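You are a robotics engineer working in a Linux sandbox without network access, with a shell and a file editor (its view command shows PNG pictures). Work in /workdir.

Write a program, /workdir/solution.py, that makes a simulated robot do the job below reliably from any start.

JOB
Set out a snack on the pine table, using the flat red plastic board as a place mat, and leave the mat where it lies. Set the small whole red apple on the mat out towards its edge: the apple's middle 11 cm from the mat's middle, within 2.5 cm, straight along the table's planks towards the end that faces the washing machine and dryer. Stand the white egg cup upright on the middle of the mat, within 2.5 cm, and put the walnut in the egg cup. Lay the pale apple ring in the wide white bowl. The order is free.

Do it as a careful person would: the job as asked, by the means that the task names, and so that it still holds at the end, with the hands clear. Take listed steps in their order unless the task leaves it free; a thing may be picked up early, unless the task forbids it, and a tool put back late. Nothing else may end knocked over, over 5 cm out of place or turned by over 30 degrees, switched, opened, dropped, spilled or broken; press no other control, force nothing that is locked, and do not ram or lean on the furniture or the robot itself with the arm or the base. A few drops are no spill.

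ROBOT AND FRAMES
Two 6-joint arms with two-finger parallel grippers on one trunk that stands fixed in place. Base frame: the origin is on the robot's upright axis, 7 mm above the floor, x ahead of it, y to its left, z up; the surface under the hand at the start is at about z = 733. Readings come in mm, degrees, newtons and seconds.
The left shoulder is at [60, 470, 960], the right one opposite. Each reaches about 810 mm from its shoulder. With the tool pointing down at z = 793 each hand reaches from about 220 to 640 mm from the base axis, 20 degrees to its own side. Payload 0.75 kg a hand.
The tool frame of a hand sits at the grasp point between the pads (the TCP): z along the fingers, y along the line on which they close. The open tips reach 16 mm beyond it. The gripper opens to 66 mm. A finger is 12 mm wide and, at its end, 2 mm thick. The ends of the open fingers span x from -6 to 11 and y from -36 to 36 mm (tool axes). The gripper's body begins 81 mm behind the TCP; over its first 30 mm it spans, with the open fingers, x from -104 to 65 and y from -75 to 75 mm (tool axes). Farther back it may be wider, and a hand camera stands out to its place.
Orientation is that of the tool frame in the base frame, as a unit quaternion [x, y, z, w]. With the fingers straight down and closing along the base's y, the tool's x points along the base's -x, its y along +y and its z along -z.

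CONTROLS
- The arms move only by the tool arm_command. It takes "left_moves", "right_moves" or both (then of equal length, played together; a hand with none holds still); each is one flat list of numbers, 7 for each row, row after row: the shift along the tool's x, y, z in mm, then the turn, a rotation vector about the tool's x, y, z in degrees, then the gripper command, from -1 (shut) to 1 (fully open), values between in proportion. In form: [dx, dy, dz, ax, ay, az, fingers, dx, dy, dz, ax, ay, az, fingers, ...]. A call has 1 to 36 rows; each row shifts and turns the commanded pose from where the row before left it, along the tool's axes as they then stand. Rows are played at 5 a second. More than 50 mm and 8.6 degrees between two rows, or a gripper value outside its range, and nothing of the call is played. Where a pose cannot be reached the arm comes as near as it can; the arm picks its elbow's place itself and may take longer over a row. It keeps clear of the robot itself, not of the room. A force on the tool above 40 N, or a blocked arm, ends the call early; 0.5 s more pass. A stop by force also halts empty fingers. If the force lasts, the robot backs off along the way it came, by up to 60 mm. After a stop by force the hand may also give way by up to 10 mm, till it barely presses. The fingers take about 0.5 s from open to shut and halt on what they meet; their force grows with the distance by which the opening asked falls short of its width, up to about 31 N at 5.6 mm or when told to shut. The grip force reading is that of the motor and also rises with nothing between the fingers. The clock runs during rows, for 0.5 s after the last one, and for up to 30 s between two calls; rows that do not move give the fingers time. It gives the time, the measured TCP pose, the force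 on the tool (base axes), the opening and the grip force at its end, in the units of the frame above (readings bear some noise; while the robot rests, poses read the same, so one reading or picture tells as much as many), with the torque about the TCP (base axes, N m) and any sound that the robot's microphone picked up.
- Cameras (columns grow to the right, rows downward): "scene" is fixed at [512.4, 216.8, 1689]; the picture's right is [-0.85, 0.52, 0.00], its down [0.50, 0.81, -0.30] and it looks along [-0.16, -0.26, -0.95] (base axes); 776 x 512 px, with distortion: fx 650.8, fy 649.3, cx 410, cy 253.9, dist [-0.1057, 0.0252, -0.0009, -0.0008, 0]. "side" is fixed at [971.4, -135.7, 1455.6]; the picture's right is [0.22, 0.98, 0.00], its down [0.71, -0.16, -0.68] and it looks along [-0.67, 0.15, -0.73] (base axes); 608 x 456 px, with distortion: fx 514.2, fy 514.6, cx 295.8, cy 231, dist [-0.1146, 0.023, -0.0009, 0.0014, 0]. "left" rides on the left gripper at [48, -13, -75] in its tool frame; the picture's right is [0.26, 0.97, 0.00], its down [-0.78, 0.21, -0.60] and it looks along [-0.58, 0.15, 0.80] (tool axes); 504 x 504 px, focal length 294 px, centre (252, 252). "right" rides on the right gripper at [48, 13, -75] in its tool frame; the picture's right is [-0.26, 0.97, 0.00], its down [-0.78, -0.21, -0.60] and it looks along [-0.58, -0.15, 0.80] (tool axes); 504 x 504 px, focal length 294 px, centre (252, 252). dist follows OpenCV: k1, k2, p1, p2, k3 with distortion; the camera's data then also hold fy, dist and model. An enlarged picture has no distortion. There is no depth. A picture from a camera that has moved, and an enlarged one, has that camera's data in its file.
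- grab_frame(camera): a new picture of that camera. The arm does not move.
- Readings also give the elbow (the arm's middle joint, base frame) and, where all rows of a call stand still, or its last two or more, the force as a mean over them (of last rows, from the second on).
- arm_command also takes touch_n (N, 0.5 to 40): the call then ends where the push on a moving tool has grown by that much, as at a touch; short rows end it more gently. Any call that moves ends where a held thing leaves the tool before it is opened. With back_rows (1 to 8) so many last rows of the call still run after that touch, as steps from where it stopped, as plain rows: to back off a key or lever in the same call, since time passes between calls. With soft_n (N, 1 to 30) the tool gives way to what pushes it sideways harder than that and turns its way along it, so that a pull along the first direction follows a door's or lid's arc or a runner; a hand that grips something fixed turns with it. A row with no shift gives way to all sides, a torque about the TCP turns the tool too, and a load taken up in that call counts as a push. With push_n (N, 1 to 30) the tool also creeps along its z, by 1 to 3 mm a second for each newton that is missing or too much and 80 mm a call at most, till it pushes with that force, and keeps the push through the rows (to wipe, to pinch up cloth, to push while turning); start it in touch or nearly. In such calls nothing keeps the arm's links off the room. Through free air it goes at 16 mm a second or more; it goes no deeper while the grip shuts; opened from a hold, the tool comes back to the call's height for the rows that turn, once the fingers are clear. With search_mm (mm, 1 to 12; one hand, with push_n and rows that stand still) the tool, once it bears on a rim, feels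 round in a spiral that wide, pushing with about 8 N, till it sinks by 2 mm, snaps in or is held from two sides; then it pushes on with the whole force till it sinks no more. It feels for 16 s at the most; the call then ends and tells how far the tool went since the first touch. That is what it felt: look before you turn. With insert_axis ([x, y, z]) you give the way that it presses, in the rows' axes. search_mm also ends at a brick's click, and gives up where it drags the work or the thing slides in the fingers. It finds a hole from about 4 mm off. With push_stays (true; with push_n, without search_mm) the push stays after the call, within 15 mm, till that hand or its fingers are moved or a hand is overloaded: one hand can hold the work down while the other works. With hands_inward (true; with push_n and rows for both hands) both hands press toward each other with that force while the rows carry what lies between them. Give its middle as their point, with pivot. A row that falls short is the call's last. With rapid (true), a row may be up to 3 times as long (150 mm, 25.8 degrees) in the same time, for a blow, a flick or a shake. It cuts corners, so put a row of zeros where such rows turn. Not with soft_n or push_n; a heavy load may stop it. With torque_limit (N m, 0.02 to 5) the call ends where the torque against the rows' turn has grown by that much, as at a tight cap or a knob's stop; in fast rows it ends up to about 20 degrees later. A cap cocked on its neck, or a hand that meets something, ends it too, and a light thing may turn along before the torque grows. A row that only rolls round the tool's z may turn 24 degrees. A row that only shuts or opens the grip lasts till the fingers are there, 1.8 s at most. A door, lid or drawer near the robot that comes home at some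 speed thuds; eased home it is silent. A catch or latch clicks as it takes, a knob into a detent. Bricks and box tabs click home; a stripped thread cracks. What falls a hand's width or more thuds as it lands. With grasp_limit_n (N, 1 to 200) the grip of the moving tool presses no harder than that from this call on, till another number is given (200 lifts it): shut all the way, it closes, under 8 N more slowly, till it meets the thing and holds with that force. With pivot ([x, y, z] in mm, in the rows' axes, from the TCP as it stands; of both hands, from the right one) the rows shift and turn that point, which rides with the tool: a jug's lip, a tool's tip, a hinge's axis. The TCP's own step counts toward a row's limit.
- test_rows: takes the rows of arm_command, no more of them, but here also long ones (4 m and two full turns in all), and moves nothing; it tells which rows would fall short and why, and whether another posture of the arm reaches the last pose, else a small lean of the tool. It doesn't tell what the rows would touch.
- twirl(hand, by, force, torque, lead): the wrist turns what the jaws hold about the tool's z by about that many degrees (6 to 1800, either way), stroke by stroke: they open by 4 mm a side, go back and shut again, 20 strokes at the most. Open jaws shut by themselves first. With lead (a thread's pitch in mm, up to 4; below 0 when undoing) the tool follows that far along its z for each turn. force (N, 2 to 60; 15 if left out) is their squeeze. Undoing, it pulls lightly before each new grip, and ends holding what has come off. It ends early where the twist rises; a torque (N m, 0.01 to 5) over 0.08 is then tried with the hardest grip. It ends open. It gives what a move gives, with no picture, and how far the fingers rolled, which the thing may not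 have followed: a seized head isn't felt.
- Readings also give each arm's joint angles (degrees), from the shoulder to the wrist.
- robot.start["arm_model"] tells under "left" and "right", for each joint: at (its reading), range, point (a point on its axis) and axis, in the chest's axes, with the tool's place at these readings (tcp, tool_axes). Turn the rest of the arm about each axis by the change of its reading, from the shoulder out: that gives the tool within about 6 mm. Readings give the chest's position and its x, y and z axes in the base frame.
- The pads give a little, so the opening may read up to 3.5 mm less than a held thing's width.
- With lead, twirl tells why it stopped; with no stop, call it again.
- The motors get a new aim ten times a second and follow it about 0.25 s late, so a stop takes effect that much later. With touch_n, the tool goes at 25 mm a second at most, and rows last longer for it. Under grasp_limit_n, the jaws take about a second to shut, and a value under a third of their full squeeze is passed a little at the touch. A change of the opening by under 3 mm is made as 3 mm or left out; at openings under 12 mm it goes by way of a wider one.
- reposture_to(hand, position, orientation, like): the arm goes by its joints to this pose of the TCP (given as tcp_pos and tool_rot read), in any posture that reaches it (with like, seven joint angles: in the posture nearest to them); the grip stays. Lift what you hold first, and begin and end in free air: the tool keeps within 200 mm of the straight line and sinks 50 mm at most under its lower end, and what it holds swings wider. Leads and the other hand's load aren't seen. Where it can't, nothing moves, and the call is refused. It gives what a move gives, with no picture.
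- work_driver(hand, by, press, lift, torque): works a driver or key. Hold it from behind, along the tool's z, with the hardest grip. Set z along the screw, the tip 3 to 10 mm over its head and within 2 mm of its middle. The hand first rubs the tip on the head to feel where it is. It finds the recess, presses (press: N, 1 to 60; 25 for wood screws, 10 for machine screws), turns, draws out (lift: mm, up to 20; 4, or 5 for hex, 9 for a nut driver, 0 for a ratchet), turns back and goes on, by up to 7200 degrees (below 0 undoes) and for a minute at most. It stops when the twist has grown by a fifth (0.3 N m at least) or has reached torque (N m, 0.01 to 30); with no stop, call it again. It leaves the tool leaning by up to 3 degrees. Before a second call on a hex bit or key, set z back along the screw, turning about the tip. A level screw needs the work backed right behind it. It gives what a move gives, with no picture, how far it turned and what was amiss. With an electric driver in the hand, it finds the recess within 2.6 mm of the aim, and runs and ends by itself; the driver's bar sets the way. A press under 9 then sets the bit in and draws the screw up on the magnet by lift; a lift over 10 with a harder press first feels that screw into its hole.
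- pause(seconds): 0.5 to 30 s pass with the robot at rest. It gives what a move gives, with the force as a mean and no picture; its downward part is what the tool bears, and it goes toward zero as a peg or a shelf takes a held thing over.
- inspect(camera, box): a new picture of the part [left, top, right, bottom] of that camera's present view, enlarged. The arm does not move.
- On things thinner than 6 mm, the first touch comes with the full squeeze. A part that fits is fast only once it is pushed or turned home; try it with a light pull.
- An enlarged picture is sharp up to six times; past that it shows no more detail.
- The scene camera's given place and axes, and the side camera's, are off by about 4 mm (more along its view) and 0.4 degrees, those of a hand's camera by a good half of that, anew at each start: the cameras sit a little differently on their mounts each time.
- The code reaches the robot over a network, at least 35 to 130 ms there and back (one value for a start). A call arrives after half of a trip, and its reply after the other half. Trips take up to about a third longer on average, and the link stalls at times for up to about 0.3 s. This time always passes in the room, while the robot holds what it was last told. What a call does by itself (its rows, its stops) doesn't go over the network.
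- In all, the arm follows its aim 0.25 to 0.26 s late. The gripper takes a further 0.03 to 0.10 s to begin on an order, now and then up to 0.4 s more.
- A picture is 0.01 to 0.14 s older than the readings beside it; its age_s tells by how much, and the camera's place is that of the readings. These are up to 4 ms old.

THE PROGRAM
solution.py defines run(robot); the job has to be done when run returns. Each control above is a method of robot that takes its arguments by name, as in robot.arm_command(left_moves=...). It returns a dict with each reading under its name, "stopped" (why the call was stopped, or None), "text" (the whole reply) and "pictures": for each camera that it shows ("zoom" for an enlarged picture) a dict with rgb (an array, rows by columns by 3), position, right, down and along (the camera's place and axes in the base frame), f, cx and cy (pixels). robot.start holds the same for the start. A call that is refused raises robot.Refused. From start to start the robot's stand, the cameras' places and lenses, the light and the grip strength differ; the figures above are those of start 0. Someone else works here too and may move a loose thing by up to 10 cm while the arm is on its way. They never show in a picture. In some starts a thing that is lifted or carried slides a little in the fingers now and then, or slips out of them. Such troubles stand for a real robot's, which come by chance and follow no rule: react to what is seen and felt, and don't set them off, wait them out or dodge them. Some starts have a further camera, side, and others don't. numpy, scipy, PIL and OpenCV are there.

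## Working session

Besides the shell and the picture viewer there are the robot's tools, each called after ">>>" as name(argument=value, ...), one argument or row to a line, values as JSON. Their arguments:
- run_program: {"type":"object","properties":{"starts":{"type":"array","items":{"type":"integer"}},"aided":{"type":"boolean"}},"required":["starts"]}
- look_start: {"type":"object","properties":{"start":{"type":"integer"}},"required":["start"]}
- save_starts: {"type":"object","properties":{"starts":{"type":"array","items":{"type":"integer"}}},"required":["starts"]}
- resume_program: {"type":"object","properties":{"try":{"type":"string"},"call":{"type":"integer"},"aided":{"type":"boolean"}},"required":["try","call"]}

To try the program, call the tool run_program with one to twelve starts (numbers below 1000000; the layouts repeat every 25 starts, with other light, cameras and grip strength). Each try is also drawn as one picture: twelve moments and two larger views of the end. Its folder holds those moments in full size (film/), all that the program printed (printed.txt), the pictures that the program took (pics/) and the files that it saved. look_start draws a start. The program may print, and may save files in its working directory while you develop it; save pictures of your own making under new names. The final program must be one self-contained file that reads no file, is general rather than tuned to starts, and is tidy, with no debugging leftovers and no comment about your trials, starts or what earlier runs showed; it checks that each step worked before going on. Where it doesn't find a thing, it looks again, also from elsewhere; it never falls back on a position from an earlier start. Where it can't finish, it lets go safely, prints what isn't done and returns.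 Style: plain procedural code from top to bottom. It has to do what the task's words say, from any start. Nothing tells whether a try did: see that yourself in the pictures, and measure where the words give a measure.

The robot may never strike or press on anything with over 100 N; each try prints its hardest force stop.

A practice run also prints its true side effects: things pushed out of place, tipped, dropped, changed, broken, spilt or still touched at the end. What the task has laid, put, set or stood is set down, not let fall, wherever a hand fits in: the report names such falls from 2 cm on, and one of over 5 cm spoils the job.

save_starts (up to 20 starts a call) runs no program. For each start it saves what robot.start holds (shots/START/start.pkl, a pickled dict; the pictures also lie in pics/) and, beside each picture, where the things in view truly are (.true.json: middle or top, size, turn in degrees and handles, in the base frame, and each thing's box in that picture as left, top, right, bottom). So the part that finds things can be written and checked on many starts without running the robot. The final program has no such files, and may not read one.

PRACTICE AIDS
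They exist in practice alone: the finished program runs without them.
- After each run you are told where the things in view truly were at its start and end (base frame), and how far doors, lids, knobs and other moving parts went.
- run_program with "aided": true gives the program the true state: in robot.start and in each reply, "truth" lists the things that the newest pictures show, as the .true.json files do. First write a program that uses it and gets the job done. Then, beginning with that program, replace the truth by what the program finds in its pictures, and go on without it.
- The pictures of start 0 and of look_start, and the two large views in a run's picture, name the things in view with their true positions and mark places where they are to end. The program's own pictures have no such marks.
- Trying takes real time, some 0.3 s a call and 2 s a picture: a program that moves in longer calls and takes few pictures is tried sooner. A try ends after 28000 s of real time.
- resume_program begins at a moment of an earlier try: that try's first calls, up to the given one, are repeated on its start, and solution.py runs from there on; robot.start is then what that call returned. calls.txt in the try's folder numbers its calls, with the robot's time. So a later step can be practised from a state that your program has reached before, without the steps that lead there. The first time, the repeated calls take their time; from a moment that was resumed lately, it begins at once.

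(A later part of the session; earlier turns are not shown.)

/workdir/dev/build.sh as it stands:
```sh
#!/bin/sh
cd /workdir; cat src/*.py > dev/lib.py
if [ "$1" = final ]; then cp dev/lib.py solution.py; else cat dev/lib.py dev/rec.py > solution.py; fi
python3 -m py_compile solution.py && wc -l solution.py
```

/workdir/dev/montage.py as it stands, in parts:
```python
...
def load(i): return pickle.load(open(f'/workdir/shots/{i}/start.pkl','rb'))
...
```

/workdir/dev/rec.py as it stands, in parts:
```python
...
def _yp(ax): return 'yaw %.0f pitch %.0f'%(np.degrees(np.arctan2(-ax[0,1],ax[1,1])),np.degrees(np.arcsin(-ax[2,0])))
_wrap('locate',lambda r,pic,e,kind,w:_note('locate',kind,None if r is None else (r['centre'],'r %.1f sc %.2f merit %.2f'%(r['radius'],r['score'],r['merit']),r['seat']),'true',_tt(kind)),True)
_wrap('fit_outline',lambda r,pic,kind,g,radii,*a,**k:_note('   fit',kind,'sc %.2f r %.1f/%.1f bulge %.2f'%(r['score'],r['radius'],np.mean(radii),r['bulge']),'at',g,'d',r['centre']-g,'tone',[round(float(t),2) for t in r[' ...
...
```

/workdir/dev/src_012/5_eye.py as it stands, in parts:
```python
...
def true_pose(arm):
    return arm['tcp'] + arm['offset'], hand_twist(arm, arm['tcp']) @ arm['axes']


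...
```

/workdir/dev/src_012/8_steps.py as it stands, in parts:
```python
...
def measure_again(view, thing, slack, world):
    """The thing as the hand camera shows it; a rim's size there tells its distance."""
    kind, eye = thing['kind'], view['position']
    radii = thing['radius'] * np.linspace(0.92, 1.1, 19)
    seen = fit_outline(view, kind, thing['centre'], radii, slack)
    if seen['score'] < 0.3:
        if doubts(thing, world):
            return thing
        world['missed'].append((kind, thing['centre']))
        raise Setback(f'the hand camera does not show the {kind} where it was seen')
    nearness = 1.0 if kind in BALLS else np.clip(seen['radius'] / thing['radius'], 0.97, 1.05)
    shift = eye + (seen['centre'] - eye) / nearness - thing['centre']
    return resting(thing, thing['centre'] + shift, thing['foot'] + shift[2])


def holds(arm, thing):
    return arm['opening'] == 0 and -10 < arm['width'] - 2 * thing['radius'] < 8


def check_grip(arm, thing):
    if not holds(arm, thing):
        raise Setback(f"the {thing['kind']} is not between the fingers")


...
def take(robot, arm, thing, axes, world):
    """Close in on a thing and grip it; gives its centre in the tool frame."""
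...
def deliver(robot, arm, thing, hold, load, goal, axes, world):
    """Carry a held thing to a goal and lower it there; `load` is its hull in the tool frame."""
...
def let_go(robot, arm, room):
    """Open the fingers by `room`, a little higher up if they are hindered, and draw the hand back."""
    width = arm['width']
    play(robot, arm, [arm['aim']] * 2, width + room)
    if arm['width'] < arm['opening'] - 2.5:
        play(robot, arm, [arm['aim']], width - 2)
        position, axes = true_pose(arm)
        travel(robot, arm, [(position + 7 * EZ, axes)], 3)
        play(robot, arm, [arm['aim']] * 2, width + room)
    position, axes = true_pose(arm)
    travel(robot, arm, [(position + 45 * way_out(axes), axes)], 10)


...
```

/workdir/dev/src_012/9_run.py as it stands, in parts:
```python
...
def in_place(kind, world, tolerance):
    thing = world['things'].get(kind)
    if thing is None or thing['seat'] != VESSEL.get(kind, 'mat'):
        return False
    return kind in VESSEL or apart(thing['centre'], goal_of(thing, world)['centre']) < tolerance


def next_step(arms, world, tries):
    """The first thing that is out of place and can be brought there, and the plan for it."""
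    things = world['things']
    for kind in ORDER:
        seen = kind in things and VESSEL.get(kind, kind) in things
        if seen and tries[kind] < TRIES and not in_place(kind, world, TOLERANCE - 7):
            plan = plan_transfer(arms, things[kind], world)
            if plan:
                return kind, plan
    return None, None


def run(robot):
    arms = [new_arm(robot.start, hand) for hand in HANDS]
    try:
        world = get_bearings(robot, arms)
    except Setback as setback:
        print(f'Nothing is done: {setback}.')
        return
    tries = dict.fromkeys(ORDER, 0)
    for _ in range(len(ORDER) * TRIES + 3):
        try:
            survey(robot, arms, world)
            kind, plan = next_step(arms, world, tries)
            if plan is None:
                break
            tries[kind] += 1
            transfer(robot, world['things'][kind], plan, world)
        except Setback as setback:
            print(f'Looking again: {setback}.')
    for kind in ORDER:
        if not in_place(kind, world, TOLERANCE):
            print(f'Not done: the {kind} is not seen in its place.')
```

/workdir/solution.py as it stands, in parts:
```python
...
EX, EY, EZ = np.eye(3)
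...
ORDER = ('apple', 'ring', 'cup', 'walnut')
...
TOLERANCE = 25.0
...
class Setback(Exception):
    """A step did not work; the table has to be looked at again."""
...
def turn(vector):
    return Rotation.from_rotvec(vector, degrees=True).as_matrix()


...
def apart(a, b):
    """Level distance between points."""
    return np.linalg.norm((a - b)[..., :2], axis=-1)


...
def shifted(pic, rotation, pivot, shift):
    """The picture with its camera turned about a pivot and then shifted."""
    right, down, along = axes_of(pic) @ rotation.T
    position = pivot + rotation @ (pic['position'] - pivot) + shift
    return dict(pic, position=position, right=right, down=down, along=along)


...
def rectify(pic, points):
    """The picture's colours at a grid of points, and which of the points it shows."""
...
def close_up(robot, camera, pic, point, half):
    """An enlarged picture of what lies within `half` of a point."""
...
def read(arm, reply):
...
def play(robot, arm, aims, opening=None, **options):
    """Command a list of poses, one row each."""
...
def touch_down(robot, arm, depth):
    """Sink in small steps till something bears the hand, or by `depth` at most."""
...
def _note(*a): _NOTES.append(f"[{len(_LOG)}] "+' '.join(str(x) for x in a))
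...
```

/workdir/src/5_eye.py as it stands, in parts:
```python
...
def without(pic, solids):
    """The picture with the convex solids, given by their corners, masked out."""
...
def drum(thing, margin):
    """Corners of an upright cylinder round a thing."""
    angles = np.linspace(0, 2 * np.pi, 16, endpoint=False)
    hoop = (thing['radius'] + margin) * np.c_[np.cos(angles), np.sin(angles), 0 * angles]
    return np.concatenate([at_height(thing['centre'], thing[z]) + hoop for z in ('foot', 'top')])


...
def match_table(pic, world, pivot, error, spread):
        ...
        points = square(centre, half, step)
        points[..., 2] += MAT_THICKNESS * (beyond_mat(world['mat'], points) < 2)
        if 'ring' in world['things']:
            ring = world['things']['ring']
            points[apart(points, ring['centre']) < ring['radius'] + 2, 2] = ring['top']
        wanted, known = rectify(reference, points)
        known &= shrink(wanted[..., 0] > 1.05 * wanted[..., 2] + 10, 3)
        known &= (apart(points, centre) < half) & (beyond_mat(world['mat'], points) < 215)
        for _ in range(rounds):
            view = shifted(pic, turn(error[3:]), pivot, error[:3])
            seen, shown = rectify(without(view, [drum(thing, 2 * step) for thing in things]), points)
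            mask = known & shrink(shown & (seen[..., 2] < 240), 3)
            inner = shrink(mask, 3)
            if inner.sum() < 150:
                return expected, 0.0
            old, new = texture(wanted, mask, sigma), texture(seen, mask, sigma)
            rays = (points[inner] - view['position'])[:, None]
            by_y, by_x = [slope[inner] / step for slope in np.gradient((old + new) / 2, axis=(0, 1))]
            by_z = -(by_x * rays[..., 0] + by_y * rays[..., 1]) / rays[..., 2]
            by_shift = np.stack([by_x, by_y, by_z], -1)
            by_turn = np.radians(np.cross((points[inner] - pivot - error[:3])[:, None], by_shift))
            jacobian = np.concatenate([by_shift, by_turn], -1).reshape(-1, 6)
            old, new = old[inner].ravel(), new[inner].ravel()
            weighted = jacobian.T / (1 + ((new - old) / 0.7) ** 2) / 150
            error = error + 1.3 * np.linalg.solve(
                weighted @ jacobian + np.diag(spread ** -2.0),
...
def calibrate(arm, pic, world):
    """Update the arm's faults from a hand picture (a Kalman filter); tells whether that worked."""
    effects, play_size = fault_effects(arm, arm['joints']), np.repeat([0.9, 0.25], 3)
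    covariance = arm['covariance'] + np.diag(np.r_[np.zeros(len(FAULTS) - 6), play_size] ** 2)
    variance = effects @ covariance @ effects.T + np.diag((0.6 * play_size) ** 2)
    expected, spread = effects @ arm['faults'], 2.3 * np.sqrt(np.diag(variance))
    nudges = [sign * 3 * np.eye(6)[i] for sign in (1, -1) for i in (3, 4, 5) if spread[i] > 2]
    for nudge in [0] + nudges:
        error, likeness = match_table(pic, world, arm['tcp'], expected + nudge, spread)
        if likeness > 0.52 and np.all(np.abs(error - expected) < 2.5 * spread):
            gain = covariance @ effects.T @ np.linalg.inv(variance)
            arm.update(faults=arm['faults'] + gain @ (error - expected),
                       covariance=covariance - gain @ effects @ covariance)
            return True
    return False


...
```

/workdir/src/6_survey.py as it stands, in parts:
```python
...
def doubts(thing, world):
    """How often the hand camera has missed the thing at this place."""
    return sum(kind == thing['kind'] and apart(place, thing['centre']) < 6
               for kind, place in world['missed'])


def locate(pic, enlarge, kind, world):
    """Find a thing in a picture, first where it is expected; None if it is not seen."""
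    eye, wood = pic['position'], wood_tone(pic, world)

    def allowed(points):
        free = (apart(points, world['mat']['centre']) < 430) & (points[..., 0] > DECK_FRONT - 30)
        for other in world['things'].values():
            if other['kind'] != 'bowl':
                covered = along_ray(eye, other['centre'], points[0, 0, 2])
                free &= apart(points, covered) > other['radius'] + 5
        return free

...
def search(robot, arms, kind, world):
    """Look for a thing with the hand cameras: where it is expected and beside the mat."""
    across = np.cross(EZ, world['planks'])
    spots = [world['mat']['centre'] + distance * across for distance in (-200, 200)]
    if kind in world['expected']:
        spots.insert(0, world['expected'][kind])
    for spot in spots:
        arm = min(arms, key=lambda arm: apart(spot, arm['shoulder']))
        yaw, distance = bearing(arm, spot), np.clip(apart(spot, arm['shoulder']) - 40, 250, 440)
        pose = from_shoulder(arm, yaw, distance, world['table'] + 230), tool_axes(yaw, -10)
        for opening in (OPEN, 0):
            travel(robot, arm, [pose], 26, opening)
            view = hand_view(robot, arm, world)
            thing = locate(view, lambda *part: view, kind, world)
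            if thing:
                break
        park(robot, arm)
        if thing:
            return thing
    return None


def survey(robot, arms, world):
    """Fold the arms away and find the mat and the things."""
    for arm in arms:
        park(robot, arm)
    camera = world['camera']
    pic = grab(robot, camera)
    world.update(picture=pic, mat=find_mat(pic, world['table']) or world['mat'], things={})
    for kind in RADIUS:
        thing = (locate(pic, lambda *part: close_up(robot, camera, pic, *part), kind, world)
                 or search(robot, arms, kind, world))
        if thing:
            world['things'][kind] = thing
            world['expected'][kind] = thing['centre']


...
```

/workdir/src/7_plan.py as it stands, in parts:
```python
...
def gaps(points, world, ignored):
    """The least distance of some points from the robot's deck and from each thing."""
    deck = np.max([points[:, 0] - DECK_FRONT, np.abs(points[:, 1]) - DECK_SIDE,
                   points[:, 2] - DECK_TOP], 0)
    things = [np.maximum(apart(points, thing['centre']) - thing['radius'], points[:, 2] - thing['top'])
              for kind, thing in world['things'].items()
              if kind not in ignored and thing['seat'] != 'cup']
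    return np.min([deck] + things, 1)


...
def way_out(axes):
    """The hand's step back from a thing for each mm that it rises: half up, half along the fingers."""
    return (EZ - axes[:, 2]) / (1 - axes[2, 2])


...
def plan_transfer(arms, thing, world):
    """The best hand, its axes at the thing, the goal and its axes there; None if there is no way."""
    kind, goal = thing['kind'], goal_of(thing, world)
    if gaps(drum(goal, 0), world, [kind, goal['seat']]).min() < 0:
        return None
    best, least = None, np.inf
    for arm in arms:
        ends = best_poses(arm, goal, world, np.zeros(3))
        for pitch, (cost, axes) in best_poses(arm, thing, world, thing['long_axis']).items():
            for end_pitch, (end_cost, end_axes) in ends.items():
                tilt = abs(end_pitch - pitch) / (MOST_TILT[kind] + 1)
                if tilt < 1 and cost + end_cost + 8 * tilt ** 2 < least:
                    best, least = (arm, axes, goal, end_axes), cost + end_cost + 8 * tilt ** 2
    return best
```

```bash
cd /workdir && for s in 31 33; do echo == $s; grep -E " match| again |SETBACK|^\[[0-9]*\] table" runs/013_start$s/notes.txt | sed 's/true.*//' | cut -c1-130 ; done
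```

```text
== 31
[3]       match 0.83 [ 3.9 -6.  -6.9 -0.5  0.1 -0.9] spread [19.2 18.5 13.5  3.9  3.9  4.9]
[3]       match 0.67 [10.  -9.4 -5.6 -2.9 -0.5 -1.3] spread [19.2 18.5 13.5  3.8  3.9  4.9]
[3]       match 0.83 [ 3.9 -7.7 -3.4 -0.5  0.  -0.9] spread [19.2 18.5 13.5  3.9  3.9  4.9]
[3]       match 0.67 [10.1 -9.3 -2.1 -3.  -0.5 -1.3] spread [19.2 18.5 13.5  3.8  3.9  4.9]
[3] table 746.2 mat [391.9 -22.4 758.2] planks [100.   -0.9   0. ] 
[24]       match 0.65 [-2.1  2.9  0.5 -0.   0.1  0.1] spread [6.3 6.6 3.3 1.4 1.4 1.3]
[24]    again apple [0.6 2.  1.4] foot 747.6 
[26]       match 0.60 [-0.  -0.1  0.1 -0.1  0.  -0. ] spread [2.7 2.7 2.7 0.8 0.7 0.7]
[26]    again apple [0.  0.9 0.7] foot 746.9 
[31]       match 0.00 [0. 0. 0. 0. 0. 0.] spread [4.1 3.8 3.3 0.9 0.8 0.8]
[54]       match 0.71 [ 0.6 -0.6  1.4 -0.  -0.1  0.4] spread [3.2 3.5 3.1 0.9 0.9 0.8]
[54]    again ring [-0.7 -0.   0.7] foot 746.9 
[56]       match 0.66 [-0.  -0.1  0.4  0.  -0.1  0.3] spread [2.7 2.7 2.7 0.7 0.7 0.7]
[56]    again ring [-0.2 -0.   0.7] foot 746.9 
[70]       match 0.89 [-0.8  1.2 -0.8  0.1  0.1  0.1] spread [2.7 4.4 3.1 0.8 0.7 0.8]
[70]    again bowl [ 1.7 -1.1 -1.2] foot 745.0 
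[91]       match 0.65 [-0.4 -2.   0.8 -0.   0.1 -0.1] spread [4.6 4.3 3.2 0.9 1.  1.1]
[91]    again cup [ 0.7  0.3 -1.3] foot 744.9 
[93]       match 0.61 [ 0.4 -0.4  0.8  0.  -0.1  0. ] spread [2.7 2.7 2.7 0.7 0.7 0.8]
[93]    again cup [ 0.1 -0.2 -0.9] foot 745.3 
[98]       match 0.00 [0. 0. 0. 0. 0. 0.] spread [4.4 2.9 2.9 0.8 0.8 0.8]
[122]       match 0.70 [ 1.8  0.6  0.8 -0.2 -0.3 -0. ] spread [3.3 3.8 2.9 0.8 0.9 0.8]
[122]    again walnut [-0.5  0.6 -0.2] foot 745.9 
[124]       match 0.65 [ 0.7 -0.1  0.5 -0.1 -0.1 -0.1] spread [2.7 2.7 2.7 0.7 0.7 0.7]
[124]    again walnut [0.7 0.1 0.1] foot 746.3 
[129]       match 0.50 [-0.9  1.8 -0.7  0.2  0.2  0.2] spread [3.9 3.1 3.2 0.8 0.8 0.8]
[129]    again cup [ 1.5 -3.3 -0.6] foot 757.6 
== 33
[3]       match 0.85 [-4.3  6.   2.5 -0.4  1.8  1.7] spread [19.2 18.5 13.5  3.9  3.9  4.9]
[3]       match 0.74 [-3.6 14.   2.2  0.  -2.9  0.7] spread [19.1 18.5 13.4  3.8  3.9  4.9]
[3]       match 0.85 [-4.2  6.3  0.9 -0.4  1.8  1.7] spread [19.2 18.5 13.5  3.9  3.9  4.9]
[3]       match 0.74 [-3.4 13.8  0.8  0.1 -2.8  0.7] spread [19.1 18.5 13.4  3.8  3.9  4.9]
[3] table 737.7 mat [412.5   3.1 749.7] planks [99.8  6.1  0. ] 
[24]       match 0.48 [-1.9 -1.1 -1.3 -0.4  0.4 -0.2] spread [6.6 7.9 4.  1.8 1.4 1.5]
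[24]    again apple [1.4 3.8 4. ] foot 741.7 
[26]       match 0.47 [-2.3 -0.7 -1.5 -0.4  0.4 -0.3] spread [6.8 8.2 4.  1.9 1.4 1.5]
[26]    again apple [1.3 1.6 2.4] foot 740.1 
[31]       match 0.20 [-1.5  1.1 -0.7 -0.1 -0.1  0.2] spread [5.2 5.5 4.2 1.  0.9 1. ]
[53]       match 0.73 [-0.4 -0.5 -0.5 -0.   0.   0.4] spread [4.6 4.2 3.1 0.9 1.  1. ]
[53]    again ring [-0.9 -0.2  0.9] foot 738.6 
[55]       match 0.62 [-0.2 -0.2 -0.4 -0.1  0.  -0.1] spread [2.7 2.7 2.7 0.7 0.7 0.7]
[55]    again ring [ 0.3 -0.2  0.7] foot 738.4 
[69]       match 0.92 [-0.2 -0.5  0.4  0.  -0.1  0.1] spread [2.8 5.  3.2 0.8 0.8 0.8]
[69]    again bowl [-0.5  0.  -0.1] foot 737.6 
[89]       match 0.72 [-1.1  1.8  1.7  0.1 -0.   0.3] spread [4.6 4.3 3.1 0.9 1.  1. ]
[89]    again cup [-0.8 -1.4  1.4] foot 739.1 
[91]       match 0.66 [-0.4  0.3  0.6  0.   0.   0.1] spread [2.7 2.7 2.7 0.7 0.7 0.7]
[91]    again cup [-0.1  0.5  1.7] foot 739.4 
[97]       match 0.48 [-0.5  0.2  0.6 -0.3 -0.1  0. ] spread [4.3 2.9 2.9 0.8 0.8 0.8]
[118]       match 0.70 [-0.3 -0.   0.3 -0.2 -0.2 -0.3] spread [3.  3.4 2.9 0.8 0.8 0.8]
[118]    again walnut [-1.5 -0.4 -0.3] foot 737.4 
[120]       match 0.67 [-0.  -0.   0.2  0.  -0.  -0.2] spread [2.7 2.7 2.7 0.7 0.7 0.7]
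[120]    again walnut [-0.1  0.1 -0. ] foot 737.7 
[126]       match 0.00 [0. 0. 0. 0. 0. 0.] spread [3.8 3.2 3.2 0.8 0.8 0.8]
[126]    again cup [-2.5 -1.6  0.4] foot 750.1 
```

```bash
cd /workdir && sed -i 's/likeness > 0.52/likeness > 0.45/' src/5_eye.py && cat > dev/inject.py <<'EOF'

_ONCE=set()
def _first(k):
    if k in _ONCE: return False
    _ONCE.add(k); _note('INJECT',k); return True
_loc=locate
def locate(pic,e,kind,w):
    if pic is w['picture'] and kind in('apple','walnut','ring','cup') and 'done'+kind not in _ONCE and all('done'+k in _ONCE for k in ORDER[:ORDER.index(kind)]) and _first('blind'+kind):
        w['expected'].pop(kind,None); return None
    return _loc(pic,e,kind,w)
_tr=transfer
def transfer(robot,t,*a):
    _tr(robot,t,*a); _ONCE.add('done'+t['kind'])
_ma=measure_again
def measure_again(v,t,s,w):
    if (t['kind']=='bowl' or t['kind']=='cup' and t['seat']=='mat') and _first('vessel'+t['kind']): raise Setback('injected')
    return _ma(v,t,s,w)
EOF
dev/build.sh && cat dev/inject.py >> solution.py
```

```text
1161 solution.py
```

>>> run_program(
  starts=[27,36],
  aided=true,
)

```text
start 27: the program ran to its end; ended at 388 s after 246 calls; force stops 0; side effects: none; picture: runs/014_start27/film.png
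truly, at the start (base frame, mm): apple middle [410.0, -241.0, 760.0], turned -84.0 degrees; plastic board middle [409.0, -30.0, 743.0], turned -84.0 degrees; egg cup middle [416.0, 202.0, 768.0], turned -84.0 degrees; walnut middle [277.0, 188.0, 753.0], turned -84.0 degrees; egg cup top [416.0, 202.0, 768.0], turned -84.0 degrees; apple ring middle [291.0, -262.0, 740.0], turned -84.0 degrees; white bowl top [562.0, -256.0, 744.0], turned -84.0 degrees; bowl middle [562.0, -256.0, 760.0], turned -84.0 degrees
truly, at the end (base frame, mm): apple middle [517.0, -26.0, 772.0], turned -116.0 degrees; plastic board middle [409.0, -30.0, 743.0], turned -84.0 degrees; egg cup middle [407.0, -26.0, 780.0], turned -100.0 degrees; walnut middle [407.0, -27.0, 798.0], turned -99.0 degrees; egg cup top [407.0, -26.0, 780.0], turned -100.0 degrees; apple ring middle [565.0, -256.0, 747.0], turned -117.0 degrees; white bowl top [562.0, -256.0, 744.0], turned -84.0 degrees
Looking again: injected.
Looking again: stopped in row 12 (left hand): the held thing left the tool; the commanded pose is now the measured one.
Looking again: injected.
Looking again: stopped in row 11 (left hand): the held thing left the tool; the commanded pose is now the measured one.

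start 36: the program ran to its end; ended at 263 s after 166 calls; force stops 0; side effects: none; picture: runs/014_start36/film.png
truly, at the start (base frame, mm): apple middle [399.0, -196.0, 763.0], turned -89.0 degrees; plastic board middle [417.0, 14.0, 745.0], turned -89.0 degrees; egg cup middle [445.0, 245.0, 770.0], turned -89.0 degrees; walnut middle [305.0, 243.0, 755.0], turned -89.0 degrees; egg cup top [445.0, 245.0, 770.0], turned -89.0 degrees; apple ring middle [279.0, -207.0, 742.0], turned -89.0 degrees; white bowl top [549.0, -224.0, 746.0], turned -89.0 degrees; bowl middle [549.0, -224.0, 762.0], turned -89.0 degrees
truly, at the end (base frame, mm): apple middle [525.0, 11.0, 775.0], turned -122.0 degrees; plastic board middle [417.0, 14.0, 745.0], turned -89.0 degrees; egg cup middle [417.0, 14.0, 782.0], turned -112.0 degrees; walnut middle [305.0, 243.0, 755.0], turned -89.0 degrees; egg cup top [417.0, 14.0, 782.0], turned -112.0 degrees; apple ring middle [550.0, -223.0, 749.0], turned -108.0 degrees; white bowl top [550.0, -225.0, 746.0], turned -89.0 degrees
Looking again: injected.
Not done: the walnut is not seen in its place.
```

```bash
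cd /workdir && grep -v -E "fit |merit|match|calibrate|locate (bowl|ring|apple)" runs/014_start27/notes.txt | sed -n '/PLAN cup/,$p' | cut -c1-170 | grep -v -E "1020\. ?\]" | head -70; echo; grep -E "INJECT|SEARCH" runs/014_start27/notes.txt; sed -n '/INJECT blindwalnut/,$p' runs/014_start36/notes.txt | grep -v merit | cut -c1-150 | tail -28
```

```text
[136] PLAN cup ('left', 'yaw -48 pitch 20', 'bearing -38', '->', 'yaw -56 pitch 20', 'bearing -56', 'goal', ([398.8, -29.3, 812.5]))
[137]    glide to [404.9 205.9 861.4] err [-0.7 -0.5  2. ] F [3.9, -1.6, 6.2]
[138]    again cup [-0.4 -0.3  0.8] foot 739.3 true ([416.0, 202.0, 768.0], [50.0, 50.0, 62.0], 'tilt', 0)
[139]    glide to [407.9 201.9 833.2] err [-1.4 -1.3  0.6] F [-8.7, 6.7, 4.6]
[140]    again cup [0.4 0.2 0.3] foot 738.8 true ([416.0, 202.0, 768.0], [50.0, 50.0, 62.0], 'tilt', 0)
[141]    glide to [412.3 197.8 799.8] err [-1.  -0.2  0.5] F [-11.0, 8.2, 5.2]
[141]    settled err [-1.1 -0.2  0.5] rot [-0.1  0.3 -0.1] F [-11.0, 8.2, 5.2] q [ 36.  25.   0. 113.   8.  22. -23.]
[142]    grip cup 47.5 exp 49.4 force 9.8
[142] TAKEN cup [ 2.4  0.  -1.2]
[143]    glide to [411.1 197.1 830.4] err [-0.8 -0.3 -1.5] F [-1.7, 1.5, -11.8]
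[143]    grip cup 47.5 exp 49.4 force 10.2
[144] STOPPED stopped in row 12 (left hand): the held thing left the tool; the commanded pose is now the measured one
[144] travel SETBACK stopped in row 12 (left hand): the held thing left the tool; the commanded pose is now the measured one
[147]    glide to [399.7  86.4 878.3] err [-0.7  1.1 -2.8] F [-2.7, 1.6, -10.7]
[147]    let go [(47.5, 0.0), (16.2, 0.0), (0.8, 0.0), (14.8, 14.8), (14.8, 14.8)]
[147] transfer SETBACK stopped in row 12 (left hand): the held thing left the tool; the commanded pose is now the measured one
[148]    glide to [399.   87.5 905. ] err [-0.2  1.3  0.4] F [-3.0, 0.8, -10.0]
[157] PLAN cup ('left', 'yaw -46 pitch 20', 'bearing -46', '->', 'yaw -56 pitch 20', 'bearing -56', 'goal', ([398.9, -29.4, 812.5]))
[158]    glide to [409.4 112.9 873.4] err [1.5 1.3 1.7] F [3.7, -3.0, 6.9]
[159] INJECT vesselcup
[159] take SETBACK injected
[161]    glide to [405.5 120.5 920. ] err [-1.6  0.5 -1.1] F [-0.2, 0.8, -9.9]
[161]    let go [(66.0, 66.0), (66.0, 66.0), (66.0, 66.0)]
[161] transfer SETBACK injected
[168] PLAN cup ('left', 'yaw -46 pitch 20', 'bearing -46', '->', 'yaw -56 pitch 20', 'bearing -56', 'goal', ([398.9, -29.4, 812.5]))
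[169]    glide to [409.4 112.9 873.4] err [1.9 1.  2.7] F [3.5, -4.4, 6.8]
[170]    again cup [-1.4 -0.4  0.4] foot 750.9 true ([421.0, 109.0, 780.0], [50.0, 50.0, 62.0], 'tilt', 0)
[171]    glide to [411.6 108.9 844.7] err [-0.5  0.5  0. ] F [2.9, -1.6, 5.4]
[172]    again cup [-0.2  0.4  0. ] foot 750.5 true ([421.0, 109.0, 780.0], [50.0, 50.0, 62.0], 'tilt', 0)
[173]    glide to [415.5 105.2 811.5] err [0.3 0.6 0.2] F [-12.5, 11.9, 5.3]
[173]    settled err [0.4 0.7 0.2] rot [ 0.1 -0.2 -0.1] F [-12.5, 11.9, 5.3] q [46. 32.  0. 96. -3. 31. -2.]
[174]    grip cup 47.0 exp 49.4 force 9.6
[174] TAKEN cup [ 3.5 -0.  -1.2]
[175]    glide to [416.4 105.  830.7] err [-0.8  1.  -2.5] F [-2.6, 2.0, -10.8]
[175]    grip cup 47.0 exp 49.4 force 9.3
[176] STOPPED stopped in row 11 (left hand): the held thing left the tool; the commanded pose is now the measured one
[176] travel SETBACK stopped in row 11 (left hand): the held thing left the tool; the commanded pose is now the measured one
[179]    glide to [399.1   2.4 880.4] err [-1.   0.7 -0.2] F [-2.2, 2.8, -9.6]
[179]    let go [(47.0, 0.0), (16.8, 0.0), (0.0, 0.0), (14.0, 14.0), (14.0, 14.0)]
[179] transfer SETBACK stopped in row 11 (left hand): the held thing left the tool; the commanded pose is now the measured one
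[180]    glide to [398.1   3.1 905. ] err [-0.5  0.1 -2.7] F [-2.1, 1.4, -9.2]
[189] PLAN cup ('left', 'yaw -51 pitch 20', 'bearing -51', '->', 'yaw -56 pitch 20', 'bearing -56', 'goal', ([398.9, -29.3, 812.5]))
[190]    glide to [418.4  19.8 873.4] err [ 0.2 -0.7  4.7] F [3.6, -4.8, 5.9]
[191]    again cup [-1.6 -0.2 -0.4] foot 750.1 true ([430.0, 15.0, 780.0], [50.0, 50.0, 62.0], 'tilt', 0)
[192]    glide to [419.9  15.6 844. ] err [-0.8  0.9  0. ] F [-0.6, 0.7, 4.6]
[193]    again cup [ 0.1 -0.1 -0.1] foot 750.4 true ([430.0, 15.0, 780.0], [50.0, 50.0, 62.0], 'tilt', 0)
[194]    glide to [423.6  11.  811.4] err [ 1.1 -0.6  4. ] F [-13.3, 17.2, 4.5]
[195]    settled err [ 0.9 -0.5  1. ] rot [-0.6 -0.3  0.1] F [4.1, -3.4, 6.4] q [52. 44.  0. 72. -2. 42. -2.]
[196]    grip cup 46.5 exp 49.4 force 9.7
[196] TAKEN cup [ 1.3 -0.  -3.8]
[197]    glide to [423.3  11.4 827.6] err [-1.7  1.5 -3.6] F [-2.1, 2.4, -9.9]
[197]    grip cup 46.5 exp 49.4 force 9.6
[198]    glide to [400.3 -31.3 827.4] err [-0.   0.9  5.1] F [-11.2, 17.1, 2.2]
[198]    grip cup 46.5 exp 49.4 force 9.6
[200]    glide to [400.3 -31.3 815.4] err [-0.9  1.3 -0.7] F [3.5, -4.1, 5.1]
[207]    touch depth 11.3 813.7/5.1 810.5/4.3 809.7/4.1 808.1/5.5 808.1/4.9 808.1/7.0 808.0/8.2 808.0/9.1 tips z [793.1, 793.2]
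[209]    glide to [394.5 -24.6 849.1] err [-0.5  0.7 -2.3] F [12.9, -17.9, -5.4]
[209]    let go [(46.5, 0.0), (46.5, 0.0), (46.5, 0.0), (60.5, 60.5), (60.5, 60.5)]
[209] SET DOWN cup ([407.0, -26.0, 780.0], [50.0, 50.0, 62.0], 'tilt', 0)
[210]    glide to [394.  -23.9 905. ] err [-1.7  1.6  0.2] F [-0.9, 3.1, -8.9]
[216] INJECT blindwalnut
[217]    glide to [ 374.7 -251.9  968.5] err [ 2.   0.3 -0.4] F [-15.3, -9.5, -4.2]
[218] locate walnut None true ([277.0, 188.0, 753.0], [39.0, 35.0, 33.0], 'tilt', 0)
[219]    glide to [ 374.7 -251.9  968.5] err [ 1.   1.3 -2.1] F [15.4, 9.7, 1.6]
[220] locate walnut None true ([277.0, 188.0, 753.0], [39.0, 35.0, 33.0], 'tilt', 0)
[222]    glide to [360.5 197.4 968.5] err [0.4 1.  1.9] F [-13.9, 14.0, -6.1]
[224] SEARCH walnut [272.1 186.4 754.3]
[224] PLAN walnut ('left', 'yaw -43 pitch -5', 'bearing -53', '->', 'yaw -56 pitch 20', 'bearing -56', 'goal', ([400.1, -26.9, 797.3]))
[225]    glide to [276.6 182.2 830.8] err [0.7 0.4 5.8] F [2.8, -2.6, 6.3]
[226]    again walnut [-1.8  1.6 -0.5] foot 738.0 true ([277.0, 188.0, 753.0], [39.0, 35.0, 33.0], 'tilt', 0)

[11] INJECT blindapple
[14] SEARCH apple [ 402.1 -239.5  762.1]
[45] INJECT blindring
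[48] SEARCH ring [ 282.  -261.8  744.5]
[69] INJECT vesselbowl
[125] INJECT blindcup
[133] SEARCH cup [410.2 200.1 800.5]
[159] INJECT vesselcup
[216] INJECT blindwalnut
[224] SEARCH walnut [272.1 186.4 754.3]
[163] INJECT blindwalnut
[164]    glide to [ 376.6 -207.1  971.3] err [0.  2.3 0.2] F [-14.6, -10.6, -4.2]
[165]       match 0.88 [-0.2  0.1 -0.1 -0.1 -0.  -0. ] spread [2.7 2.7 2.7 0.7 0.7 0.7]
[165]    calibrate right True [ 1.   3.8 -1.  -2.3 -2.  -2.1] q [ 1.  -0.1  0.   0.3 -1.9 -0.2  3.2] mount [1.2 0.9 3.4]
[165]    fit walnut sc 0.27 r 16.9/17.8 bulge -0.07 at [813.1 151.9 757.8] d [-0.2 -1.8 -2.6] tone [4.38, 0.46, -0.6]
[165]    fit walnut sc 0.44 r 17.0/17.8 bulge -0.04 at [808.6 -40.1 757.8] d [ 1.2 -0.7  1.5] tone [4.41, 0.44, -0.51]
[165]    fit walnut sc 0.35 r 16.9/17.8 bulge -0.06 at [811.6  55.9 757.8] d [-0.6 -0.6 -1.6] tone [4.39, 0.45, -0.57]
[165]    fit walnut sc 0.47 r 17.7/17.8 bulge -0.01 at [ 795.1 -139.1  757.8] d [3.8 0.9 6.1] tone [4.52, 0.39, -0.38]
[165]    fit walnut sc 0.51 r 18.3/17.8 bulge 0.04 at [ 810.1 -136.1  757.8] d [ 0.8 -0.4  1.1] tone [4.48, 0.4, -0.39]
[165]    fit walnut sc 0.00 r 17.8/17.8 bulge 0.00 at [415.6  16.7 800.8] d [0. 0. 0.] tone [0.0, 0.0, 0.0]
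[166]    glide to [ 131.2 -251.2 1020. ] err [ 0.1 -0.5 -0.1] F [5.7, 10.1, 3.5]
[166] SEARCH walnut [ 811.9 -136.4  758.3]
[166] PLAN walnut None
[166] cpu 30
```

```bash
cd /workdir && python3 - <<'EOF'
def sub(f,a,b):
    s=open('src/'+f).read(); assert s.count(a)==1,(f,a)
    open('src/'+f,'w').write(s.replace(a,b))
sub('6_survey.py','''def locate(pic, enlarge, kind, world):
    """Find a thing in a picture, first where it is expected; None if it is not seen."""''','''def locate(pic, enlarge, kind, world, middle, span):
    """Find a thing where it is expected, or within `span` of a point; None if it is not seen."""''')
sub('6_survey.py',"(apart(points, world['mat']['centre']) < 430)","(apart(points, middle) < span)")
sub('6_survey.py','''    across = np.cross(EZ, world['planks'])
    spots = [world['mat']['centre'] + distance * across for distance in (-200, 200)]
    if kind in world['expected']:
        spots.insert(0, world['expected'][kind])
    for spot in spots:
''','''    middle, aside = world['mat']['centre'], 200 * np.cross(EZ, world['planks'])
    for spot in (world['expected'].get(kind, middle), middle - aside, middle + aside):
''')
sub('6_survey.py',"thing = locate(view, lambda *part: view, kind, world)","thing = locate(view, lambda *part: view, kind, world, spot, 220)")
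sub('6_survey.py','''        thing = (locate(pic, lambda *part: close_up(robot, camera, pic, *part), kind, world)
                 or search(robot, arms, kind, world))
''','''        thing = locate(pic, lambda *part: close_up(robot, camera, pic, *part), kind, world,
                       world['mat']['centre'], 430)
        if thing is None or doubts(thing, world):
            thing = search(robot, arms, kind, world) or thing
''')
sub('9_run.py','''    tries = dict.fromkeys(ORDER, 0)
''','''    tries, idle_looks = dict.fromkeys(ORDER, 0), 0
''')
sub('9_run.py','''            if plan is None:
                break
            tries[kind] += 1
            transfer(robot, world['things'][kind], plan, world)
''','''            if plan:
                tries[kind] += 1
                transfer(robot, world['things'][kind], plan, world)
            elif undone(world) and idle_looks < 2:
                idle_looks += 1
            else:
                break
''')
sub('9_run.py','''    for kind in ORDER:
        if not in_place(kind, world, TOLERANCE):
            print(f'Not done: the {kind} is not seen in its place.')
''','''    for kind in undone(world):
        print(f'Not done: the {kind} is not seen in its place.')
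''')
sub('9_run.py','''def next_step(''','''def undone(world):
    return [kind for kind in ORDER if not in_place(kind, world, TOLERANCE)]


def next_step(''')
s=open('dev/rec.py').read().replace("lambda r,pic,e,kind,w:","lambda r,pic,e,kind,w,*a:"); open('dev/rec.py','w').write(s)
s=open('dev/inject.py').read().replace("(pic,e,kind,w)","(pic,e,kind,w,*a)"); open('dev/inject.py','w').write(s)
EOF
sed -n '/INJECT vesselbowl/,/PLAN ring/p' runs/014_start27/notes.txt | grep -v -E "fit |merit|match|calibrate|locate (bowl|apple|cup|walnut)" | cut -c1-200; dev/build.sh && cat dev/inject.py >> solution.py
```

```text
[69] INJECT vesselbowl
[71]    glide to [ 554.9 -254.8  820.6] err [ 1.2 -0.6 -0.1] F [-20.8, -7.4, 2.0]
[71]    grip ring 61.0 exp 63.5 force 5.4
[72]    glide to [ 286.  -257.9  784.5] err [-0.5 -0.1  2.4] F [10.7, 8.3, -8.1]
[72]    grip ring 59.8 exp 63.5 force 6.2
[74]    glide to [ 286.  -257.9  760.1] err [-0.5  0.1  2. ] F [-9.2, -7.2, 6.0]
[80]    touch depth 14.0 761.3/6.0 759.7/6.4 758.3/5.4 756.9/5.4 755.1/6.6 754.4/8.2 754.0/13.3 tips z [738.6, 738.9]
[82]    glide to [ 286.9 -258.   799.2] err [-1.1 -0.3  1.2] F [-1.8, -2.0, -10.4]
[82]    let go [(59.8, 0.0), (59.8, 0.0), (59.8, 0.0), (65.8, 66.0), (65.8, 66.0)]
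[82] transfer SETBACK injected
[83]    glide to [ 285.7 -258.3  905. ] err [ 1.1 -1.1  2.4] F [0.3, -2.0, -10.1]
[84]    glide to [ 131.2 -251.3 1020. ] err [-1.  -2.3  0.2] F [5.3, 11.9, 3.5]
[90] PLAN ring ('right', 'yaw 43 pitch -0', 'bearing 43', '->', 'yaw 23 pitch -0', 'bearing 23', 'goal', ([ 551.9, -256.7,  751.5]))
1166 solution.py
```

>>> run_program(
  starts=[36,38,52],
  aided=true,
)

```text
start 36: the program ran to its end; ended at 385 s after 233 calls; force stops 0; side effects: none; picture: runs/015_start36/film.png
truly, at the start (base frame, mm): apple middle [399.0, -196.0, 763.0], turned -89.0 degrees; plastic board middle [417.0, 14.0, 745.0], turned -89.0 degrees; egg cup middle [445.0, 245.0, 770.0], turned -89.0 degrees; walnut middle [305.0, 243.0, 755.0], turned -89.0 degrees; egg cup top [445.0, 245.0, 770.0], turned -89.0 degrees; apple ring middle [279.0, -207.0, 742.0], turned -89.0 degrees; white bowl top [549.0, -224.0, 746.0], turned -89.0 degrees; bowl middle [549.0, -224.0, 762.0], turned -89.0 degrees
truly, at the end (base frame, mm): apple middle [525.0, 12.0, 775.0], turned -124.0 degrees; plastic board middle [417.0, 14.0, 745.0], turned -89.0 degrees; egg cup middle [420.0, 12.0, 782.0], turned -111.0 degrees; walnut middle [421.0, 12.0, 798.0], turned -86.0 degrees; egg cup top [420.0, 12.0, 782.0], turned -111.0 degrees; apple ring middle [551.0, -224.0, 749.0], turned -109.0 degrees; white bowl top [550.0, -225.0, 746.0], turned -89.0 degrees
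Looking again: injected.
Looking again: injected.

start 38: the program ran to its end; ended at 578 s after 295 calls; force stops 0; side effects: none; picture: runs/015_start38/film.png
truly, at the start (base frame, mm): apple middle [516.0, 410.0, 770.0], turned -84.0 degrees; plastic board middle [512.0, 620.0, 753.0], turned -84.0 degrees; egg cup middle [516.0, 852.0, 778.0], turned -84.0 degrees; walnut middle [377.0, 837.0, 763.0], turned -84.0 degrees; egg cup top [516.0, 852.0, 778.0], turned -84.0 degrees; apple ring middle [398.0, 386.0, 750.0], turned -84.0 degrees; white bowl top [668.0, 397.0, 754.0], turned -84.0 degrees; bowl middle [668.0, 397.0, 770.0], turned -84.0 degrees
truly, at the end (base frame, mm): apple middle [617.0, 628.0, 782.0], turned -9.0 degrees; plastic board middle [512.0, 620.0, 753.0], turned -84.0 degrees; egg cup middle [510.0, 617.0, 790.0], turned -106.0 degrees; walnut middle [510.0, 617.0, 807.0], turned -144.0 degrees; egg cup top [510.0, 617.0, 790.0], turned -106.0 degrees; apple ring middle [667.0, 397.0, 757.0], turned -43.0 degrees; white bowl top [668.0, 396.0, 754.0], turned -83.0 degrees
Looking again: injected.
Looking again: injected.

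start 52: the program ran to its end; ended at 409 s after 238 calls; force stops 0; side effects: none; picture: runs/015_start52/film.png
truly, at the start (base frame, mm): apple middle [410.0, -241.0, 760.0], turned -84.0 degrees; plastic board middle [409.0, -30.0, 743.0], turned -84.0 degrees; egg cup middle [416.0, 202.0, 768.0], turned -84.0 degrees; walnut middle [277.0, 188.0, 753.0], turned -84.0 degrees; egg cup top [416.0, 202.0, 768.0], turned -84.0 degrees; apple ring middle [291.0, -262.0, 740.0], turned -84.0 degrees; white bowl top [562.0, -256.0, 744.0], turned -84.0 degrees; bowl middle [562.0, -256.0, 760.0], turned -84.0 degrees
truly, at the end (base frame, mm): apple middle [517.0, -23.0, 772.0], turned -114.0 degrees; plastic board middle [409.0, -30.0, 743.0], turned -84.0 degrees; egg cup middle [414.0, -35.0, 780.0], turned -94.0 degrees; walnut middle [414.0, -36.0, 798.0], turned -98.0 degrees; egg cup top [414.0, -35.0, 780.0], turned -94.0 degrees; apple ring middle [562.0, -257.0, 747.0], turned -104.0 degrees; white bowl top [562.0, -257.0, 744.0], turned -84.0 degrees
Looking again: injected.
Looking again: injected.
```

```bash
cd /workdir; ls shots | tr '\n' ' '; python3 - <<'EOF'
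import json,glob
for s in sorted(int(d.split('/')[-1]) for d in glob.glob('shots/*')):
    if s>=25: continue
    f=glob.glob(f'shots/{s}/**/*scene*.true.json',recursive=True)
    if not f: continue
    T=json.load(open(f[0])); T=T if isinstance(T,list) else T.get('things',T)
    print(s,[(o['centre'][:2],o.get('turn',o.get('yaw'))) for o in T if o.get('name')=='plastic board'],end='; ')
EOF
```

```text
0 1 10 11 12 13 14 2 3 4 5 6 7 8 9 0 [([418.0, 4.0], -87.0)]; 1 [([408.0, -5.0], -91.0)]; 2 [([409.0, -30.0], -84.0)]; 3 [([397.0, 6.0], -83.0)]; 4 [([507.0, 644.0], -92.0)]; 5 [([498.0, 548.0], -94.0)]; 6 [([390.0, -16.0], -88.0)]; 7 [([402.0, -37.0], -88.0)]; 8 [([417.0, -3.0], -84.0)]; 9 [([484.0, 551.0], -95.0)]; 10 [([423.0, 599.0], -94.0)]; 11 [([417.0, 14.0], -89.0)]; 12 [([537.0, 579.0], -96.0)]; 13 [([512.0, 621.0], -84.0)]; 14 [([387.0, -137.0], -88.0)]; 
```

```bash
cd /workdir && awk 'length>100{print FILENAME": "FNR": "length}' src/*.py; python3 - <<'EOF'
import ast,re,collections
s=open('dev/lib.py').read(); t=ast.parse(s)
names=collections.Counter(n.id for n in ast.walk(t) if isinstance(n,ast.Name) and isinstance(n.ctx,ast.Load))
for n in t.body:
    if isinstance(n,ast.FunctionDef):
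        if not names[n.name]: print('unused fn',n.name)
        loc=collections.Counter(x.id for x in ast.walk(n) if isinstance(x,ast.Name) and isinstance(x.ctx,ast.Load))
        for a in n.args.args:
            if not loc[a.arg]: print('unused arg',n.name,a.arg)
        for x in ast.walk(n):
            if isinstance(x,ast.Name) and isinstance(x.ctx,ast.Store) and not loc[x.id] and x.id!='_': print('unused var',n.name,x.id)
    if isinstance(n,ast.Assign):
        for x in ast.walk(n.targets[0]):
            if isinstance(x,ast.Name) and not names[x.id]: print('unused',x.id)
EOF
```

```text
src/5_eye.py: 96: 101
src/5_eye.py: 103: 101
src/7_plan.py: 17: 103
src/7_plan.py: 40: 103
src/7_plan.py: 74: 101
src/8_steps.py: 111: 102
unused fn run
```

```bash
cd /workdir && python3 - <<'EOF'
def sub(f,a,b):
    s=open('src/'+f).read(); assert s.count(a)==1,(f,a)
    open('src/'+f,'w').write(s.replace(a,b))
sub('5_eye.py','''        for _ in range(rounds):
            view = shifted(pic, turn(error[3:]), pivot, error[:3])
            seen, shown = rectify(without(view, [drum(thing, 2 * step) for thing in things]), points)
''','''        solids = [drum(thing, 2 * step) for thing in things]
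        for _ in range(rounds):
            view = shifted(pic, turn(error[3:]), pivot, error[:3])
            seen, shown = rectify(without(view, solids), points)
''')
sub('5_eye.py',"[slope[inner] / step for slope in np.gradient((old + new) / 2, axis=(0, 1))]","[slope[inner] for slope in np.gradient((old + new) / 2, step, axis=(0, 1))]")
sub('7_plan.py',"""    things = [np.maximum(apart(points, thing['centre']) - thing['radius'], points[:, 2] - thing['top'])
""","""    things = [np.maximum(apart(points, thing['centre']) - thing['radius'],
                         points[:, 2] - thing['top'])
""")
sub('7_plan.py',"The hand's step back from a thing for each mm that it rises: half up, half along the fingers.","The hand's step back from a thing for each mm of rise: half up, half along the fingers.")
sub('7_plan.py',"The best hand, its axes at the thing, the goal and its axes there; None if there is no way.","The best arm, its hand's axes at the thing, the goal and the axes there; or None.")
sub('8_steps.py',"Open the fingers by `room`, a little higher up if they are hindered, and draw the hand back.","Open the fingers by `room`, a little higher up if they are hindered, and draw back.")
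s=open('src/8_steps.py').read()
s=s[:s.index('def transfer(')]+'''def put_back(robot, arm, thing, hold, load, axes, world):
    """Return a thing that is still in the hand; failing that, lower it where the hand is."""
    play(robot, arm, [arm['aim']] * 3)
    try:
        check_grip(arm, thing)
        deliver(robot, arm, thing, hold, load, thing, axes, world)
    except Setback:
        play(robot, arm, [arm['aim']] * 3)
        if holds(arm, thing):
            position, axes = true_pose(arm)
            touch_down(robot, arm, (position + load @ axes.T)[:, 2].min() - world['table'] + 6)


def transfer(robot, thing, plan, world):
    """Bring a thing to its goal; if that fails on the way, put it back."""
    arm, axes, goal, end_axes = plan
    try:
        hold = take(robot, arm, thing, axes, world)
        load = (drum(thing, 0) - thing['centre']) @ axes + hold
        try:
            deliver(robot, arm, thing, hold, load, goal, end_axes, world)
        except Setback:
            put_back(robot, arm, thing, hold, load, axes, world)
            raise
    finally:
        let_go(robot, arm, 7 if goal['seat'] == 'cup' else 14)


'''
open('src/8_steps.py','w').write(s)
sub('8_steps.py','''    """The thing as the hand camera shows it; a rim's size there tells its distance."""
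''','''    """The thing as the hand camera shows it; a rim's size there tells its distance.

    A thing that is missed here twice, with a new survey in between, is taken as surveyed.
    """
''')
s=open('src/9_run.py').read().rstrip('\n')+'\n'; open('src/9_run.py','w').write(s)
s=open('dev/rec.py').read(); open('dev/rec.py','w').write('\n\n'+s)
EOF
dev/build.sh final; awk 'length>100' solution.py; grep -n -E "pickle|open\(|truth|_note" solution.py; python3 -c "
import numpy as np
a=np.random.rand(5,6,2); print(np.allclose(np.gradient(a,2.5,axis=(0,1))[1],np.gradient(a,axis=(0,1))[1]/2.5))"
```

```text
1113 solution.py
True
```

>>> run_program(
  starts=[101],
)

```text
start 101: the program ran to its end; ended at 214 s after 153 calls; force stops 0; side effects: none; picture: runs/016_start101/film.png
truly, at the start (base frame, mm): apple middle [385.0, -215.0, 773.0], turned -91.0 degrees; plastic board middle [408.0, -5.0, 754.0], turned -91.0 degrees; egg cup middle [441.0, 225.0, 779.0], turned -91.0 degrees; walnut middle [301.0, 226.0, 765.0], turned -91.0 degrees; egg cup top [441.0, 225.0, 780.0], turned -91.0 degrees; apple ring middle [265.0, -223.0, 751.0], turned -91.0 degrees; white bowl top [535.0, -247.0, 755.0], turned -91.0 degrees; bowl middle [535.0, -247.0, 772.0], turned -91.0 degrees
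truly, at the end (base frame, mm): apple middle [514.0, -10.0, 785.0], turned -125.0 degrees; plastic board middle [408.0, -5.0, 754.0], turned -91.0 degrees; egg cup middle [408.0, -5.0, 791.0], turned -104.0 degrees; walnut middle [409.0, -5.0, 809.0], turned -71.0 degrees; egg cup top [408.0, -5.0, 792.0], turned -104.0 degrees; apple ring middle [534.0, -246.0, 758.0], turned -95.0 degrees; white bowl top [535.0, -247.0, 755.0], turned -91.0 degrees
Looking again: the hand camera does not show the cup where it was seen.
```

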